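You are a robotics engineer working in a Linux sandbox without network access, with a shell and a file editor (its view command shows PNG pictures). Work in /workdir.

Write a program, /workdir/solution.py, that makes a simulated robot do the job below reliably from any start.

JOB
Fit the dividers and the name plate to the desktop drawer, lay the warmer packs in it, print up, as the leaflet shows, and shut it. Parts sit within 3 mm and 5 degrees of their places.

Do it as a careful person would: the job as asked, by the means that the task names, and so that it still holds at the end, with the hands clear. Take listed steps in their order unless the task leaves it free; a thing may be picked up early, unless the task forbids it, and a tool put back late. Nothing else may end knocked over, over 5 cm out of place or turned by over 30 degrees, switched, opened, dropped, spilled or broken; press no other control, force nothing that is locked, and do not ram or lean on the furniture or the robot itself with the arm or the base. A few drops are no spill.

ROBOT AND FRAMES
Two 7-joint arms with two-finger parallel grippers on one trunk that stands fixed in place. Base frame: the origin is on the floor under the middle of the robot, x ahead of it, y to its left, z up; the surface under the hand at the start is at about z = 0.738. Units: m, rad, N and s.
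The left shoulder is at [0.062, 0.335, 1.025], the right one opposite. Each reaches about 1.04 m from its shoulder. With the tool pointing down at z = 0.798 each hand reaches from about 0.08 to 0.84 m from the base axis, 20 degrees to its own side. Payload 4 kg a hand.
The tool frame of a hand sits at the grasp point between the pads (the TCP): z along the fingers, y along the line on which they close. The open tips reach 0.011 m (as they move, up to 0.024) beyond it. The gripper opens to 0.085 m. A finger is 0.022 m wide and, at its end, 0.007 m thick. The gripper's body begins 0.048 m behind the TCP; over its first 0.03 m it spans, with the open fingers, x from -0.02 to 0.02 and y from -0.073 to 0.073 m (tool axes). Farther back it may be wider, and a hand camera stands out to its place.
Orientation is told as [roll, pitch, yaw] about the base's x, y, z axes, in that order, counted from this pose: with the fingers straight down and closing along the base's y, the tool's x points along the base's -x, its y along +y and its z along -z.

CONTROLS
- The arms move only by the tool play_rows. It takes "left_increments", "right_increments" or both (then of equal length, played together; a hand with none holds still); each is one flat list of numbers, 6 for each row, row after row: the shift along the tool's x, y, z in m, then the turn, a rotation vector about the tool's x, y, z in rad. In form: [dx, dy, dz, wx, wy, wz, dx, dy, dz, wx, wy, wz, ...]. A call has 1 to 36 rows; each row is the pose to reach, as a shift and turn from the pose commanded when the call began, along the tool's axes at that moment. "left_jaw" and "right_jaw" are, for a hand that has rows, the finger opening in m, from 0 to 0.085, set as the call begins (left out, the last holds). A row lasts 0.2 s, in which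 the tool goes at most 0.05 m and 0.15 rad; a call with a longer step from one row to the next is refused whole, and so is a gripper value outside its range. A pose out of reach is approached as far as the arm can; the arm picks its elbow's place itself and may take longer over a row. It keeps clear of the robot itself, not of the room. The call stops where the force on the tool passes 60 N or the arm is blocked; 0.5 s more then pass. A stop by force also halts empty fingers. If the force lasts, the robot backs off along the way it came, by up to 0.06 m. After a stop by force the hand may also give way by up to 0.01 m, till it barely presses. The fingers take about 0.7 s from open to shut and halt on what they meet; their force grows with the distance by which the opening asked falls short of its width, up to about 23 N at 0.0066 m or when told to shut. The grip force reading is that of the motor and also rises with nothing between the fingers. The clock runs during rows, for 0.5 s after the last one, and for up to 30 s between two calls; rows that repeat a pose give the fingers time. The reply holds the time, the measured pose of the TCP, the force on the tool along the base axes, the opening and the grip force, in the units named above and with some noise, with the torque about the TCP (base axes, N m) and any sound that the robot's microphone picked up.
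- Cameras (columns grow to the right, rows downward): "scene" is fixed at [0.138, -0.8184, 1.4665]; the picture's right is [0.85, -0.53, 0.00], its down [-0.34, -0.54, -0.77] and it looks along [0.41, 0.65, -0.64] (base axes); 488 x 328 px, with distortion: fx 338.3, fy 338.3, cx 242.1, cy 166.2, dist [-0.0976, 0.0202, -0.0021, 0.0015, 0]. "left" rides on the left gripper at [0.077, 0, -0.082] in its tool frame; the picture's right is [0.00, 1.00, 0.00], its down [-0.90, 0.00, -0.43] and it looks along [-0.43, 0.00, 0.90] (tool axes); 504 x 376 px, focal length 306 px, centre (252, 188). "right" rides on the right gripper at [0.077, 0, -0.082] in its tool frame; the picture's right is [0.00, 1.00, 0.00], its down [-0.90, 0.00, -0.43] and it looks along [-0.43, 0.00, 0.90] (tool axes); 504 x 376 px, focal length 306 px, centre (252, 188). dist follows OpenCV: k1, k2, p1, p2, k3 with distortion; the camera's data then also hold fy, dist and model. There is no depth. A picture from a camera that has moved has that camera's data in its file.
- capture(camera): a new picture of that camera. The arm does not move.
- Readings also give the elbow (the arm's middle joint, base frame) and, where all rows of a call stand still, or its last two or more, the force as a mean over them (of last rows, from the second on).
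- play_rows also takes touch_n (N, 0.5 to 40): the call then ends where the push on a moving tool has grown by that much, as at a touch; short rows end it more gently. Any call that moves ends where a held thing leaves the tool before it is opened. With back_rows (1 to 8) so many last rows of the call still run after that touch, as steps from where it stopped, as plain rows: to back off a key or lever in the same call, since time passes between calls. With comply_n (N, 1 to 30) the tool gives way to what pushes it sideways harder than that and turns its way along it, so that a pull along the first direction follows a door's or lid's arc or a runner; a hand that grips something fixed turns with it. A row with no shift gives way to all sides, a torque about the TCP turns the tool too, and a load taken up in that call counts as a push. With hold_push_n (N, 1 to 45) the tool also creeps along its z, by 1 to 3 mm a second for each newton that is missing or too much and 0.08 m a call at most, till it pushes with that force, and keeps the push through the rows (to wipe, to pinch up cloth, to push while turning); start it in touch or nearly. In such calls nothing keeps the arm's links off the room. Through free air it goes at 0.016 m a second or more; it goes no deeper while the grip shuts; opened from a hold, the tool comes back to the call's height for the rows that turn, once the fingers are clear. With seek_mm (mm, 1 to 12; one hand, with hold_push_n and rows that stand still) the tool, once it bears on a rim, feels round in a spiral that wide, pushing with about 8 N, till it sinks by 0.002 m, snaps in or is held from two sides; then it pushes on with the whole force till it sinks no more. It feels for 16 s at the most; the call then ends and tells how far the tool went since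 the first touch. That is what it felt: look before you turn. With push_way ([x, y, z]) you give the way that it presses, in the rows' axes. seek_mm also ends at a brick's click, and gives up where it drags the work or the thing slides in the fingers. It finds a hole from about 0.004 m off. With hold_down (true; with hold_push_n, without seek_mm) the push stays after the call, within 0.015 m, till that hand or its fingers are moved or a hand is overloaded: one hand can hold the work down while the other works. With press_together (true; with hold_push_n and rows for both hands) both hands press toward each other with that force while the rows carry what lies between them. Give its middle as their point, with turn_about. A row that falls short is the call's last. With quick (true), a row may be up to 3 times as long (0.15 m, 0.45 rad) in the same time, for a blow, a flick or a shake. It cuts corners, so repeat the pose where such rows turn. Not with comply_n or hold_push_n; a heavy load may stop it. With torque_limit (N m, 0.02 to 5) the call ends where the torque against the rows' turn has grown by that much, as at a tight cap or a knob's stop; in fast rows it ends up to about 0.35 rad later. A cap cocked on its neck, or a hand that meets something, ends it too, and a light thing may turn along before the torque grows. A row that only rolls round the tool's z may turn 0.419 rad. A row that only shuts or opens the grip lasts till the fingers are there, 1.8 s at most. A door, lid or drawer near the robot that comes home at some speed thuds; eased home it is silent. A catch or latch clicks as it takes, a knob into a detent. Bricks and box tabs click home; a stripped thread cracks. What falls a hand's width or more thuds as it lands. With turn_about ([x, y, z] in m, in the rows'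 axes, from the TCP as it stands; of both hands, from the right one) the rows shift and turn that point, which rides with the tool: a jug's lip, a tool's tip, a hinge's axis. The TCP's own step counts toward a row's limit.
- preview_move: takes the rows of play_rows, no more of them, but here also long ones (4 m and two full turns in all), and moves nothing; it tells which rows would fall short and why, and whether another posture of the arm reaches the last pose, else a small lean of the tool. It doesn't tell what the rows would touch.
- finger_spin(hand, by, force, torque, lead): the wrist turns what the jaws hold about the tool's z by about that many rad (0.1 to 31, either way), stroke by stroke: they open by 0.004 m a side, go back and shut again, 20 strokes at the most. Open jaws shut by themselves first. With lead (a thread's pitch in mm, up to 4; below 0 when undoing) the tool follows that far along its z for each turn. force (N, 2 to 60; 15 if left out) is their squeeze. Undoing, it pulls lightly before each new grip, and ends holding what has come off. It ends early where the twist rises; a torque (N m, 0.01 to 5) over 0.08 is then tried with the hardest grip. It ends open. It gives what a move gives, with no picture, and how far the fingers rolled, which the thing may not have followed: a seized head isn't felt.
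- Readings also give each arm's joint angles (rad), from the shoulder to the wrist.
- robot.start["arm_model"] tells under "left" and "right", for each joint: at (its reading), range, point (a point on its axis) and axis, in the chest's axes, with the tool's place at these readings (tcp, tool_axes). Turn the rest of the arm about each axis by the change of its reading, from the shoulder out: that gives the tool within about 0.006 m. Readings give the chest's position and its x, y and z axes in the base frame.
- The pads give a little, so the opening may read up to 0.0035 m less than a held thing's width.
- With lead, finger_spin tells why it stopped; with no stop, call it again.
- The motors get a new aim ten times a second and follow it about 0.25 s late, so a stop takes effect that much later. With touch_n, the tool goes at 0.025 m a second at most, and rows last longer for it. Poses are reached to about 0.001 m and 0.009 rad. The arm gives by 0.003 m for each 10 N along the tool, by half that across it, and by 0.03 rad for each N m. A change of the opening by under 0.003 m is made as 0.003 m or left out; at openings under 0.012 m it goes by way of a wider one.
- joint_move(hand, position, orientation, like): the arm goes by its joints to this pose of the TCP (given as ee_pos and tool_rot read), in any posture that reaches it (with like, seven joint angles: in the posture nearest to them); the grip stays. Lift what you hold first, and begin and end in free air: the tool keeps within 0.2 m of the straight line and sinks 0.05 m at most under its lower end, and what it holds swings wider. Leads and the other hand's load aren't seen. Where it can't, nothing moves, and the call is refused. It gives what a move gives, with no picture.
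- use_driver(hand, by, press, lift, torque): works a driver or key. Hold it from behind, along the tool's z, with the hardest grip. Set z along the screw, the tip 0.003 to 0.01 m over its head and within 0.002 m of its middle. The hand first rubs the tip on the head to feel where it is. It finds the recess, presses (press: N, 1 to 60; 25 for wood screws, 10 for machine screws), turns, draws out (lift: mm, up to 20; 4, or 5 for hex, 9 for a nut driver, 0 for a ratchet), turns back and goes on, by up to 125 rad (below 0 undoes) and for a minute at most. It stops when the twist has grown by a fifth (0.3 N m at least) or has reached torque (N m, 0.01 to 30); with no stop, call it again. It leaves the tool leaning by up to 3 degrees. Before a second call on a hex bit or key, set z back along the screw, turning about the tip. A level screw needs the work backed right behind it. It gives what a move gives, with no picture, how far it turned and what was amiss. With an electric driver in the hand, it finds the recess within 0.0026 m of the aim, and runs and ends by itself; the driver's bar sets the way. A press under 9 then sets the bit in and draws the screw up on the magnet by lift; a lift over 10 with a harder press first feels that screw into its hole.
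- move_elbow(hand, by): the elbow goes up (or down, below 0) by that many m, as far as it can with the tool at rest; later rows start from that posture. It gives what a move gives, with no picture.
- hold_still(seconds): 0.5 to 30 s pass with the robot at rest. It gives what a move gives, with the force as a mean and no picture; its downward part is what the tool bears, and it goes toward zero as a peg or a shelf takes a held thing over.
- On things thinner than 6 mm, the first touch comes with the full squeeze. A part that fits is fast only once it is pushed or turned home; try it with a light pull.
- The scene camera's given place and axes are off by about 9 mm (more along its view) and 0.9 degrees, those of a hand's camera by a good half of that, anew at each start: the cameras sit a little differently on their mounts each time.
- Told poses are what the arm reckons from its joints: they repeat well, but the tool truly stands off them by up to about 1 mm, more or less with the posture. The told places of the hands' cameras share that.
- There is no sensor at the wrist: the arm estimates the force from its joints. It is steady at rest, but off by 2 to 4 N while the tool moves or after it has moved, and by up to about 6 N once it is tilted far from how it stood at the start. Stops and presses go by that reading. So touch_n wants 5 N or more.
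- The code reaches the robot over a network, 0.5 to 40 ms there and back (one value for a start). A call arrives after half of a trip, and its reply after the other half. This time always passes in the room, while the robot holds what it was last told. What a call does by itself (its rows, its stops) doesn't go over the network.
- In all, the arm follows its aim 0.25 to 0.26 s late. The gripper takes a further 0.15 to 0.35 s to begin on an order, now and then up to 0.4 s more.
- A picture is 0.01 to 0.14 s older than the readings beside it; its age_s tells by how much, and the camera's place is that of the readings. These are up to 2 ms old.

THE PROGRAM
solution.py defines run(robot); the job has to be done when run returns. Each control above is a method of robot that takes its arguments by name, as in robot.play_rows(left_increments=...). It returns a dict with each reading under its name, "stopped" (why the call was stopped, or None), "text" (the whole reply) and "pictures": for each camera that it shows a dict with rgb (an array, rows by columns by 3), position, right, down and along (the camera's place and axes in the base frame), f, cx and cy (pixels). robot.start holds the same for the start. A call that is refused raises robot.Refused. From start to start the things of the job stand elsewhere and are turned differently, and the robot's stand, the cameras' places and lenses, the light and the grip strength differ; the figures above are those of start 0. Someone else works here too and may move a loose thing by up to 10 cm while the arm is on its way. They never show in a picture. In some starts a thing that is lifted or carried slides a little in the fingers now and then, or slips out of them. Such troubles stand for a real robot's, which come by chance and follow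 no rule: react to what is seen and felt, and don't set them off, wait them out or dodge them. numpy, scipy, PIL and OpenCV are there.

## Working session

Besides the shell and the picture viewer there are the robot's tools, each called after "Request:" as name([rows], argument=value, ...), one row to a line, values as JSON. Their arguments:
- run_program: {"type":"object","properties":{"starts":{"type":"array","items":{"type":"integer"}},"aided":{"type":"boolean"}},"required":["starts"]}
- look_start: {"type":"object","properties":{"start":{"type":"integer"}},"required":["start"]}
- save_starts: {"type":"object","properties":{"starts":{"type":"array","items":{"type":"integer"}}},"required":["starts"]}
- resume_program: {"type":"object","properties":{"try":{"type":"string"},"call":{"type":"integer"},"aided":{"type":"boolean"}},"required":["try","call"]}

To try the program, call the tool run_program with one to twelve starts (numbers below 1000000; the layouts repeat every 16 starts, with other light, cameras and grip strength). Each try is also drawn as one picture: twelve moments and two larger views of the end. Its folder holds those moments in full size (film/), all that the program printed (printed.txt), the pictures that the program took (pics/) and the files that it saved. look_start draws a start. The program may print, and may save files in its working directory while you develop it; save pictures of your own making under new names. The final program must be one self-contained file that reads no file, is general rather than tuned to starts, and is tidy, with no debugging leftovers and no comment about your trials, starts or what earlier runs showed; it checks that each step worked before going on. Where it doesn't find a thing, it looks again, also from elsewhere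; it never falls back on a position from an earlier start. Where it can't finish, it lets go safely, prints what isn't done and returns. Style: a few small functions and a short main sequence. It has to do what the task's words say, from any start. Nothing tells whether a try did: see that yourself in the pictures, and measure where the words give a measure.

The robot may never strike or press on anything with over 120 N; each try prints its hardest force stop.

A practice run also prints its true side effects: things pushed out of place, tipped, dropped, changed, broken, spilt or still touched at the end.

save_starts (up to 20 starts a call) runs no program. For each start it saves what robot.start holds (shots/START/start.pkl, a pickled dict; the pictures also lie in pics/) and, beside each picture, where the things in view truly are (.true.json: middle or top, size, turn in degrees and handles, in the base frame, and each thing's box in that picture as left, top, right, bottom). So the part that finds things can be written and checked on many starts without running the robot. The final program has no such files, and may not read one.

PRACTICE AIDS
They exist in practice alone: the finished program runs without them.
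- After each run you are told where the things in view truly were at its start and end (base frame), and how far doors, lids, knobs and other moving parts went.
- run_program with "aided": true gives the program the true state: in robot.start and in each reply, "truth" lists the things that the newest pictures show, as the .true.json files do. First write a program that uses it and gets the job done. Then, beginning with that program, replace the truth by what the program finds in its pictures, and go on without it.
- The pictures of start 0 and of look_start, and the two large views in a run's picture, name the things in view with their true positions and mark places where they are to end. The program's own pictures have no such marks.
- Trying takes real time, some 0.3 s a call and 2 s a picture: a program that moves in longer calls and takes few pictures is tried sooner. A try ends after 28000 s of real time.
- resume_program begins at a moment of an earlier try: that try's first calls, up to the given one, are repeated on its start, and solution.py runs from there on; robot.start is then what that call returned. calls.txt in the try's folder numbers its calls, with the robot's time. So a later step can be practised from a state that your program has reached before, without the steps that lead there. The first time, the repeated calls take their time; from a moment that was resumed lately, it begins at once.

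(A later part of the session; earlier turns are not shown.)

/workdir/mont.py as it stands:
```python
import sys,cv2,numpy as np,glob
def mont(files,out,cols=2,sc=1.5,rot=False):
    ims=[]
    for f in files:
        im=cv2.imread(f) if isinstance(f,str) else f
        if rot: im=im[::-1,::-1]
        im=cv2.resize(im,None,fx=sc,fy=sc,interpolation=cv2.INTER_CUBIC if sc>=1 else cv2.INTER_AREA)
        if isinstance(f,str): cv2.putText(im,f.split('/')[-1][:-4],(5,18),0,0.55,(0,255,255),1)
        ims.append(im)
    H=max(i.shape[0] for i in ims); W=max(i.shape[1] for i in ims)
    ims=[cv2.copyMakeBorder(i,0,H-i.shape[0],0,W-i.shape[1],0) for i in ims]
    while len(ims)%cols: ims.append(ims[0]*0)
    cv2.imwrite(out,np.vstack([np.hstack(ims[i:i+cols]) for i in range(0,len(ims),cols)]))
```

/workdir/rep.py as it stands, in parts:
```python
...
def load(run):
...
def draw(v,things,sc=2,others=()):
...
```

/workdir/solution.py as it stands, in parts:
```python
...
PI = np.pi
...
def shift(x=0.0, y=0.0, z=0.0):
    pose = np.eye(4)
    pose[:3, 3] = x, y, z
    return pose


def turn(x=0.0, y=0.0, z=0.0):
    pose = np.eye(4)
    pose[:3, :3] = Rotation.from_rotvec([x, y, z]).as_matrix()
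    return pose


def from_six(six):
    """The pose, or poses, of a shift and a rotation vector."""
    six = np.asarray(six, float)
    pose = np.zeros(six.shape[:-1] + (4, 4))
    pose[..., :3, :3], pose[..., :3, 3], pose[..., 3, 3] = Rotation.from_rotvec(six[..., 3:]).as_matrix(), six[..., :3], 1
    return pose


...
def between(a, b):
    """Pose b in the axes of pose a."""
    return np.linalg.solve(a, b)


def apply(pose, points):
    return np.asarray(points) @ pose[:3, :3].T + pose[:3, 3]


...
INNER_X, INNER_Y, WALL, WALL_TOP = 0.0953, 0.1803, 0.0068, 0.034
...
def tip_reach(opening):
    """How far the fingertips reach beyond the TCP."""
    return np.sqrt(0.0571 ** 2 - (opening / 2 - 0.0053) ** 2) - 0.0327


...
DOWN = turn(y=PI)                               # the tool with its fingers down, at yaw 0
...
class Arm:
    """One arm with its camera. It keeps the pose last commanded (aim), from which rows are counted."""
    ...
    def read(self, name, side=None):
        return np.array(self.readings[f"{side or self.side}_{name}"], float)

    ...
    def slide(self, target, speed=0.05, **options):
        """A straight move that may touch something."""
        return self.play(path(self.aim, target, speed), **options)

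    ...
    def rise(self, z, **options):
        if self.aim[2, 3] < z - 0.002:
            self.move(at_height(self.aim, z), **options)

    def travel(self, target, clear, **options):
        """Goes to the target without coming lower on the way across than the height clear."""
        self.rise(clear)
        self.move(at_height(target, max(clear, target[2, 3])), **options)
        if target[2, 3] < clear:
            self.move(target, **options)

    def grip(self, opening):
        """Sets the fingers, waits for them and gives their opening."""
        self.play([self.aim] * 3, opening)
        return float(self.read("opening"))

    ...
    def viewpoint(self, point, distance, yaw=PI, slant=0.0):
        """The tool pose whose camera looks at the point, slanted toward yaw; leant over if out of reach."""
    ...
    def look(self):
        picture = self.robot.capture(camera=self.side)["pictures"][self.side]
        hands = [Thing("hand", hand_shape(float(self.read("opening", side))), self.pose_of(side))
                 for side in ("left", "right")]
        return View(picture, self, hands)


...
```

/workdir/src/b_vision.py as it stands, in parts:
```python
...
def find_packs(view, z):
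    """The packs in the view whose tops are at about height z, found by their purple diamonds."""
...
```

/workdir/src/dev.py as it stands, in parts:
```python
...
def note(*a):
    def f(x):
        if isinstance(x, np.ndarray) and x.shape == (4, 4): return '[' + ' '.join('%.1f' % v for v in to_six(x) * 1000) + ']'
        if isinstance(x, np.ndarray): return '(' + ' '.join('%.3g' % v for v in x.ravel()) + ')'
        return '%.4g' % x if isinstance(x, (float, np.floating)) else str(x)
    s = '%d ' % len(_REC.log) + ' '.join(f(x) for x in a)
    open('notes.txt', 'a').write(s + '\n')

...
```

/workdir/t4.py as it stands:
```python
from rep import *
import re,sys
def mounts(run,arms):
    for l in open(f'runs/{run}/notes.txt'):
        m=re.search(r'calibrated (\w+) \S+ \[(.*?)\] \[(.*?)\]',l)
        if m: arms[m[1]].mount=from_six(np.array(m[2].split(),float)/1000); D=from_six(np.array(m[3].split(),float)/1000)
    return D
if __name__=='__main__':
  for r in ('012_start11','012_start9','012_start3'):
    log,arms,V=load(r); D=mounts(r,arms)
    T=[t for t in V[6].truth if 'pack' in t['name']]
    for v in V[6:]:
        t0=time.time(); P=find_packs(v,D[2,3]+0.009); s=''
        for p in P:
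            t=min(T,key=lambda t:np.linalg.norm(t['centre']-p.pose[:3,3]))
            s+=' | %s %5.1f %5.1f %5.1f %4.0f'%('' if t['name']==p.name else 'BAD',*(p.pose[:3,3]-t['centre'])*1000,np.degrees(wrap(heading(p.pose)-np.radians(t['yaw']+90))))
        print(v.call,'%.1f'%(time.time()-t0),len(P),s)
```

View /workdir/my/a.png

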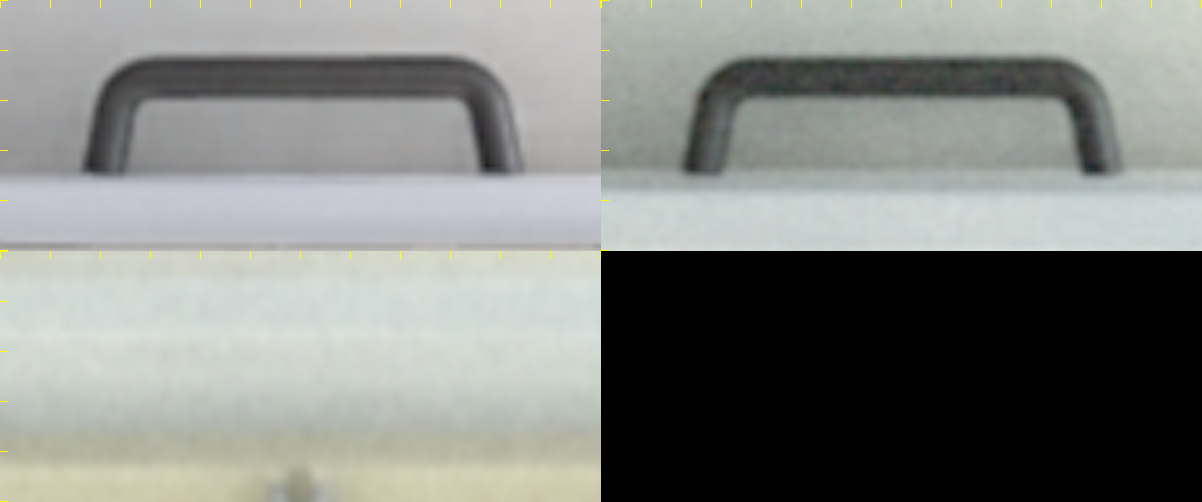

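```bash
cd /workdir && cat > ex7.py <<'E'
def run(robot):
    rd=dict(robot.start); R=Arm.__new__(Arm); R.robot,R.side,R.readings=robot,'right',rd; R.aim=R.pose
    L=Arm.__new__(Arm); L.robot,L.side,L.readings=robot,'left',rd; L.aim=L.pose; L.shoulder=np.array([0.062,0.335,1.025]); L.mount=R.mount=np.eye(4)
    D=from_six(np.array([566.4,118.9,759,0,0,102.2])/1000)
    at=lambda y,z:D@shift(-0.045,y,z)@turn(z=PI)@DOWN@shift(z=-tip_reach(0))
    R.travel(at(-0.16,0.05),0.9,jaw=0)
    for z in (0.031,0.028,0.025,0.022,0.019,0.016,0.012,0.008,0.004):
        R.slide(at(-0.158,z)); R.slide(at(-0.18,z),0.004,touch_n=5); note(z,between(at(-INNER_Y,z),R.pose),R.read('ft_force')); R.slide(at(-0.158,z))
    R.rise(0.9)
    L.travel(L.viewpoint(apply(D,(-0.134,0,0.04)),0.3,1.5*PI+0.1,-1.2),0.9)
    for pitch in (0.5,0.7):
        bar=lambda d,o:D@shift(-0.134,0,0.018)@turn(y=-pitch)@turn(z=1.5*PI)@DOWN@shift(z=d-tip_reach(o))
        R.travel(bar(-0.03,0.008),0.88,jaw=0.014); L.look()
        R.slide(bar(0.02,0.008),0.005,touch_n=5); note(pitch,between(bar(0,0.008),R.pose),R.read('ft_force')); L.look()
        R.slide(bar(-0.03,0.008))
E
cat src/[a-d]_*.py ex7.py src/dev.py > solution.py
```

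```text
(no output)
```

Request:
resume_program(try="013_start7", call=179)

```text
start 7: the program ran to its end; ended at 347 s after 34 calls; force stops 0; side effects: none; picture: runs/016_start7/film.png
truly, at the start (base frame, m): long divider middle [0.586, 0.401, 0.764], turned 11.0 degrees; short divider middle [0.501, 0.42, 0.764], turned 11.0 degrees; short divider middle [0.495, 0.455, 0.764], turned 11.0 degrees; short divider middle [0.489, 0.489, 0.764], turned 11.0 degrees; name plate middle [0.639, 0.502, 0.766], turned -79.0 degrees; foot warmer pack middle [0.504, -0.173, 0.758], turned -82.0 degrees; foot warmer pack middle [0.604, -0.251, 0.758], turned -83.0 degrees; foot warmer pack middle [0.696, -0.243, 0.758], turned 98.0 degrees; foot warmer pack middle [0.779, -0.146, 0.758], turned -81.0 degrees; hand warmer pack middle [0.513, -0.26, 0.758], turned -89.0 degrees; hand warmer pack middle [0.596, -0.164, 0.758], turned 93.0 degrees; hand warmer pack middle [0.687, -0.155, 0.758], turned -88.0 degrees; hand warmer pack middle [0.787, -0.234, 0.758], turned -87.0 degrees; desktop drawer middle [0.555, 0.117, 0.77], slid to 0.1763 (shut 0.0, open 0.2); divider tray middle [0.575, 0.459, 0.751], turned -79.0 degrees; desktop drawer unit middle [0.771, 0.139, 0.778], turned -84.0 degrees
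truly, at the end (base frame, m): long divider middle [0.572, 0.119, 0.775], turned -84.0 degrees; short divider middle [0.563, 0.209, 0.775], turned 6.0 degrees; short divider middle [0.572, 0.119, 0.775], turned 6.0 degrees; short divider middle [0.581, 0.03, 0.775], turned 6.0 degrees; name plate middle [0.639, 0.502, 0.766], turned -79.0 degrees; foot warmer pack middle [0.504, -0.173, 0.758], turned -82.0 degrees; foot warmer pack middle [0.604, -0.251, 0.758], turned -83.0 degrees; foot warmer pack middle [0.696, -0.243, 0.758], turned 98.0 degrees; foot warmer pack middle [0.779, -0.146, 0.758], turned -81.0 degrees; hand warmer pack middle [0.513, -0.26, 0.758], turned -89.0 degrees; hand warmer pack middle [0.596, -0.164, 0.758], turned 93.0 degrees; hand warmer pack middle [0.687, -0.155, 0.758], turned -88.0 degrees; hand warmer pack middle [0.787, -0.234, 0.758], turned -87.0 degrees; desktop drawer middle [0.536, 0.115, 0.77], slid to 0.1945 (shut 0.0, open 0.2); warmer tray middle [0.646, -0.203, 0.747], turned -85.0 degrees; desktop drawer unit middle [0.771, 0.139, 0.778], turned -84.0 degrees
truly, parts that move: desktop drawer slides from 0 (shut) to 200 (open) mm: 176.3 at the start, 176.3 to 194.5 on the way, 194.5 at the end
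```

```bash
cd /workdir && d=$(ls -d runs/* | tail -1); echo $d; cat $d/notes.txt | cut -c1-170; python -c "
from mont import *
mont(sorted(glob.glob('$d/pics/*left.png'))[-4:],'my/a.png',2,1.3)"
```

```text
runs/016_start7
5 0.031 [0.6 -4.0 -1.8 5.0 7.0 0.6] (-0.3 -2.6 2)
8 0.028 [0.3 -10.9 2.1 -2.0 -3.0 -0.4] (-2.3 0.7 -0.1)
11 0.025 [-0.4 -11.1 -0.8 -2.0 -3.0 -0.4] (-0.5 0.8 2)
14 0.022 [-0.2 -12.5 -0.0 -2.0 -3.0 -0.4] (-0.4 1.4 0.2)
17 0.019 [0.1 -12.9 1.0 4.0 7.0 -2.4] (-0.6 0.6 -0.2)
20 0.016 [-0.1 -12.9 -0.6 0.0 0.0 2.6] (0.1 0.9 0.7)
23 0.012 [0.3 -12.9 0.4 0.0 0.0 2.6] (-1.3 0.6 0.4)
26 0.008 [-0.1 -12.7 -0.1 -2.0 0.0 -4.4] (-2.1 0.6 2)
29 0.004 [-0.2 -12.9 0.4 -2.0 -0.0 4.6] (-1.1 0.9 -0.2)
35 CRASH Trouble('the left hand does not get to [ 0.391 -0.048  0.913]') run>run>run>travel>move 550Traceback (most recent call last):
  File "<string>", line 3, in <module>
    mont(sorted(glob.glob('runs/016_start7/pics/*left.png'))[-4:],'my/a.png',2,1.3)
    ~~~~^^^^^^^^^^^^^^^^^^^^^^^^^^^^^^^^^^^^^^^^^^^^^^^^^^^^^^^^^^^^^^^^^^^^^^^^^^^
  File "/workdir/mont.py", line 10, in mont
    H=max(i.shape[0] for i in ims); W=max(i.shape[1] for i in ims)
ValueError: max() iterable argument is empty
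```

View /workdir/my/a.png

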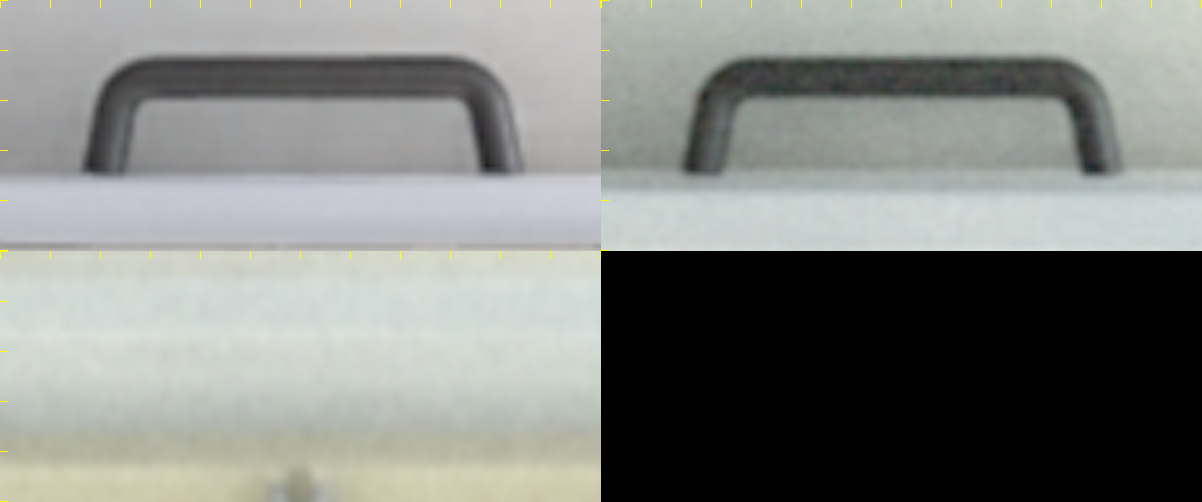

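```bash
cd /workdir && cat > ex7.py <<'E'
def run(robot):
    rd=dict(robot.start); R=Arm.__new__(Arm); R.robot,R.side,R.readings=robot,'right',rd; R.aim=R.pose
    L=Arm.__new__(Arm); L.robot,L.side,L.readings=robot,'left',rd; L.aim=L.pose; L.shoulder=np.array([0.062,0.335,1.025]); L.mount=R.mount=np.eye(4); R.shoulder=L.shoulder*[1,-1,1]
    D=from_six(np.array([567.4,118.9,759,0,0,104])/1000)
    def st(*a):
        T=rd['truth']; d=[t for t in T if t['name']=='desktop drawer'][0]
        note(*a,d['now'],L.read('opening'),L.read('ft_force'),[round(float(np.subtract(t['centre'],d['centre'])@d['axis']*-1000-35.4),1) for t in T if 'pack' in t['name']],rd['text'].split('\n')[-1][:80])
    R.travel(R.viewpoint(apply(D,(-0.1,0,0.03)),0.38,0.5*PI+0.1,1.1),0.9)
    pitch=0.5
    bar=lambda d,x=0:D@shift(-0.134+x,0,0.018)@turn(y=-pitch)@turn(z=0.5*PI)@DOWN@shift(z=d-tip_reach(0.008))
    L.travel(bar(-0.03),0.88,jaw=0.015)
    L.slide(bar(0.008),0.02,touch_n=6); R.look(); st('in',between(bar(0.008),L.pose))
    L.grip(0); st('grip'); R.look()
    L.slide(bar(0.008,0.165),0.05); st(between(bar(0.008,0.165),L.pose)); R.look()
    for x in (0.175,0.18,0.185,0.19,0.194,0.197,0.199,0.201,0.203):
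        L.slide(bar(0.008,x),0.008); st(x)
    L.slide(bar(0.008,0.199),0.008); L.grip(0.015); st('open'); L.slide(bar(-0.03,0.199)); R.look(); st('end')
E
cat src/[a-d]_*.py ex7.py src/dev.py > solution.py
```

```text
(no output)
```

Request:
resume_program(try="013_start7", call=406, aided=true)

```text
start 7: the program ran to its end; ended at 641 s after 22 calls; force stops 0; side effects: none; picture: runs/017_start7/film.png
truly, at the start (base frame, m): long divider middle [0.586, 0.401, 0.764], turned 11.0 degrees; short divider middle [0.501, 0.42, 0.764], turned 11.0 degrees; short divider middle [0.495, 0.455, 0.764], turned 11.0 degrees; short divider middle [0.489, 0.489, 0.764], turned 11.0 degrees; name plate middle [0.639, 0.502, 0.766], turned -79.0 degrees; foot warmer pack middle [0.504, -0.173, 0.758], turned -82.0 degrees; foot warmer pack middle [0.604, -0.251, 0.758], turned -83.0 degrees; foot warmer pack middle [0.696, -0.243, 0.758], turned 98.0 degrees; foot warmer pack middle [0.779, -0.146, 0.758], turned -81.0 degrees; hand warmer pack middle [0.513, -0.26, 0.758], turned -89.0 degrees; hand warmer pack middle [0.596, -0.164, 0.758], turned 93.0 degrees; hand warmer pack middle [0.687, -0.155, 0.758], turned -88.0 degrees; hand warmer pack middle [0.787, -0.234, 0.758], turned -87.0 degrees; desktop drawer middle [0.555, 0.117, 0.77], slid to 0.1763 (shut 0.0, open 0.2); divider tray middle [0.575, 0.459, 0.751], turned -79.0 degrees; desktop drawer unit middle [0.771, 0.139, 0.778], turned -84.0 degrees
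truly, at the end (base frame, m): long divider middle [0.765, 0.139, 0.775], turned -84.0 degrees; short divider middle [0.756, 0.228, 0.775], turned 6.0 degrees; name plate middle [0.661, 0.007, 0.786], turned 96.0 degrees; desktop drawer middle [0.73, 0.135, 0.77], slid to 0.0 (shut 0.0, open 0.2); desktop drawer unit middle [0.771, 0.139, 0.778], turned -84.0 degrees; warmer tray middle [0.646, -0.203, 0.747], turned -85.0 degrees; divider tray middle [0.575, 0.459, 0.751], turned -79.0 degrees; drawer leaflet middle [1.022, 0.061, 0.875], turned -90.0 degrees
truly, parts that move: desktop drawer slides from 0 (shut) to 200 (open) mm: 176.3 at the start, -0 to 198.9 on the way, 0 at the end
```

```bash
cd /workdir && d=$(ls -d runs/* | tail -1); echo $d; cat $d/notes.txt | cut -c1-190; python -c "
from mont import *
mont(sorted(glob.glob('$d/pics/*right.png'))[-4:],'my/a.png',2,1.3,True)"
```

```text
runs/017_start7
6 in [-0.3 -0.6 -0.3 4.0 -1.4 1.7] 0.1988 (0.0149) (1.2 0.2 -0.2) [47.0, 47.2, 45.4, -48.1, -48.7, -49.6] stops so far: 1, the hardest at 60 N
7 grip 0.1988 (0.0089) (1.3 0 -0.1) [47.0, 47.1, 47.2, 45.4, -48.9, -48.1, -48.7, -49.6] stops so far: 1, the hardest at 60 N
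9 [0.3 -0.1 0.1 1.0 -3.8 -2.7] 0.0338 (0.0089) (-1.2 -1.1 0.7) [47.0, 47.2, 47.3, 45.5, -47.9, -48.0, -48.7, -48.5] stops so far: 1, the hardest at 60 N
11 0.175 0.0242 (0.0089) (-1.5 -0.9 -0.6) [47.3, 44.5, -48.9, -48.0, -48.7, -49.5] stops so far: 1, the hardest at 60 N
12 0.18 0.0188 (0.0089) (-0.8 -0.6 0) [47.2, 45.4, -48.9, -48.1, -48.7, -49.6] stops so far: 1, the hardest at 60 N
13 0.185 0.0127 (0.0089) (2.1 0 -0.9) [47.2, 45.4, -48.0, -48.1, -48.8, -49.6] stops so far: 1, the hardest at 60 N
14 0.19 0.008 (0.0089) (2.6 0.6 0.2) [47.2, 44.5, -48.9, -48.1, -48.7, -49.5] stops so far: 1, the hardest at 60 N
15 0.194 0.0031 (0.0089) (5.7 0 -0.2) [47.2, 44.4, -49.0, -48.1, -49.8, -49.6] stops so far: 1, the hardest at 60 N
16 0.197 0.001 (0.0089) (4.8 -0.7 0) [47.2, 44.4, -49.0, -48.1, -48.8, -49.6] stops so far: 1, the hardest at 60 N
17 0.199 0.0001 (0.0089) (0.1 -0.3 0.3) [47.2, 44.4, -48.9, -48.1, -48.7, -49.6] stops so far: 1, the hardest at 60 N
18 0.201 -0 (0.0089) (-4.9 0.5 1.6) [47.2, 44.4, -48.9, -48.1, -48.7, -49.6] stops so far: 1, the hardest at 60 N
19 0.203 -0 (0.0089) (-8.4 0.5 2.5) [47.2, 44.4, -48.9, -48.1, -48.7, -49.6] stops so far: 1, the hardest at 60 N
21 open 0 (0.0152) (1.2 -0.6 -0.3) [47.2, 44.4, -48.9, -48.1, -48.7, -49.6] stops so far: 1, the hardest at 60 N
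23 end 0 (0.0155) (1.2 0.5 -1.1) [47.2, 44.4, -48.9, -48.1, -48.7, -49.6] stops so far: 1, the hardest at 60 N
```

View /workdir/my/a.png

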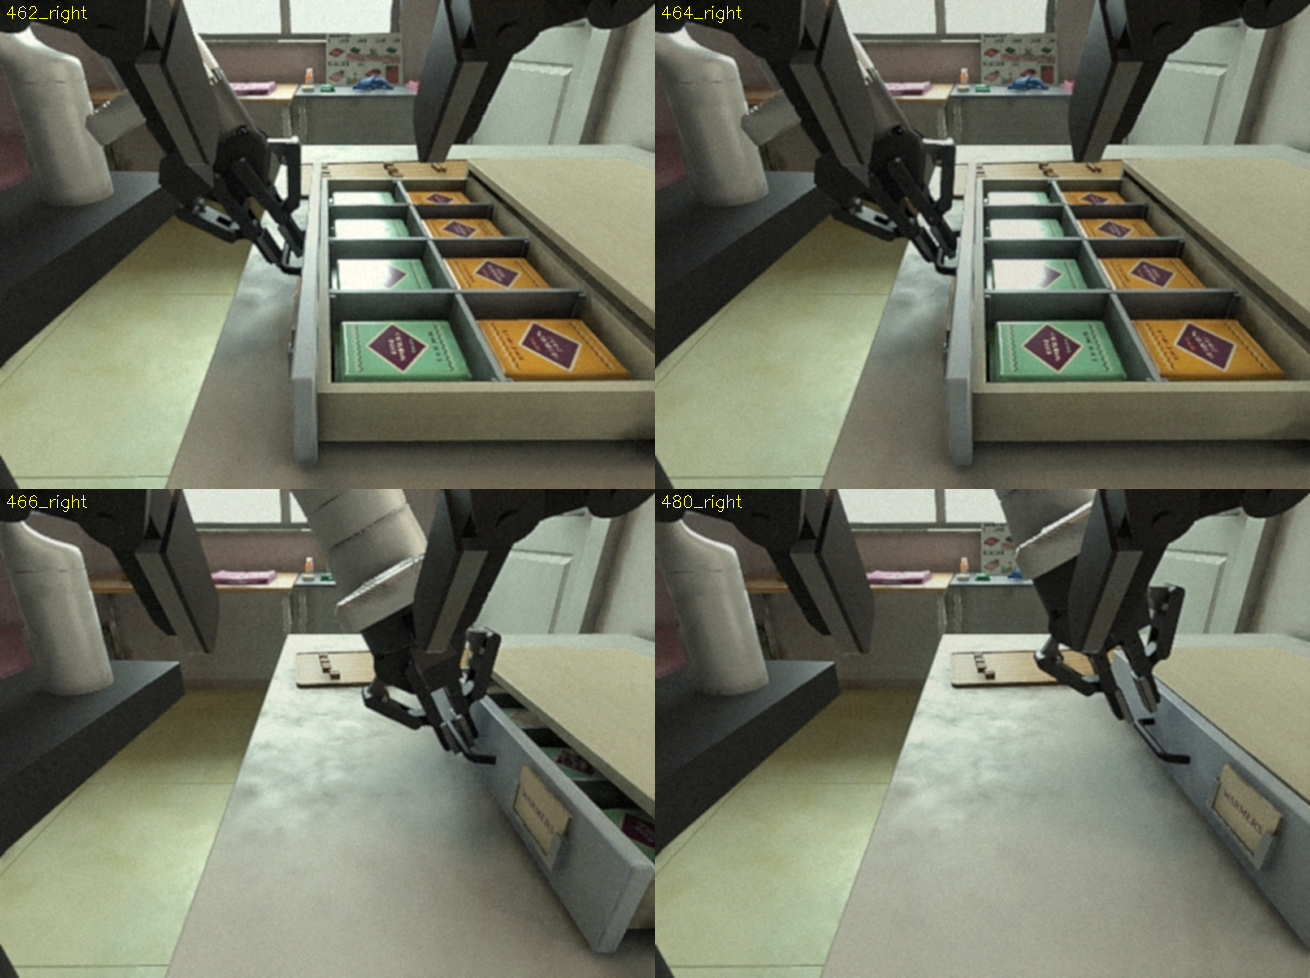

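```bash
cd /workdir && cat > t3.py <<'E'
from t4 import *
ims=[]
for r in ('014_start0','014_start1','014_start3'):
    log,arms,V=load(r); D=mounts(r,arms)
    for v in [v for v in V if 'seek_pack' in v.stack][-4:]:
        P=find_packs(v,D[2,3]+0.009)
        im=draw(v,P,1)
        tint = np.log(cv2.GaussianBlur(v.rgb, (0, 0), 1.0) + 25) @ [1, -2, 1]
        c=cv2.findContours((tint - np.clip(np.median(tint), -0.1, 0.2) > 0.3).astype(np.uint8),0,1)[0]
        cv2.drawContours(im,c,-1,(255,255,0),1); ims.append(im)
mont(ims,'my/a.png',4,0.8)
E
python t3.py
```

```text
(no output)
```

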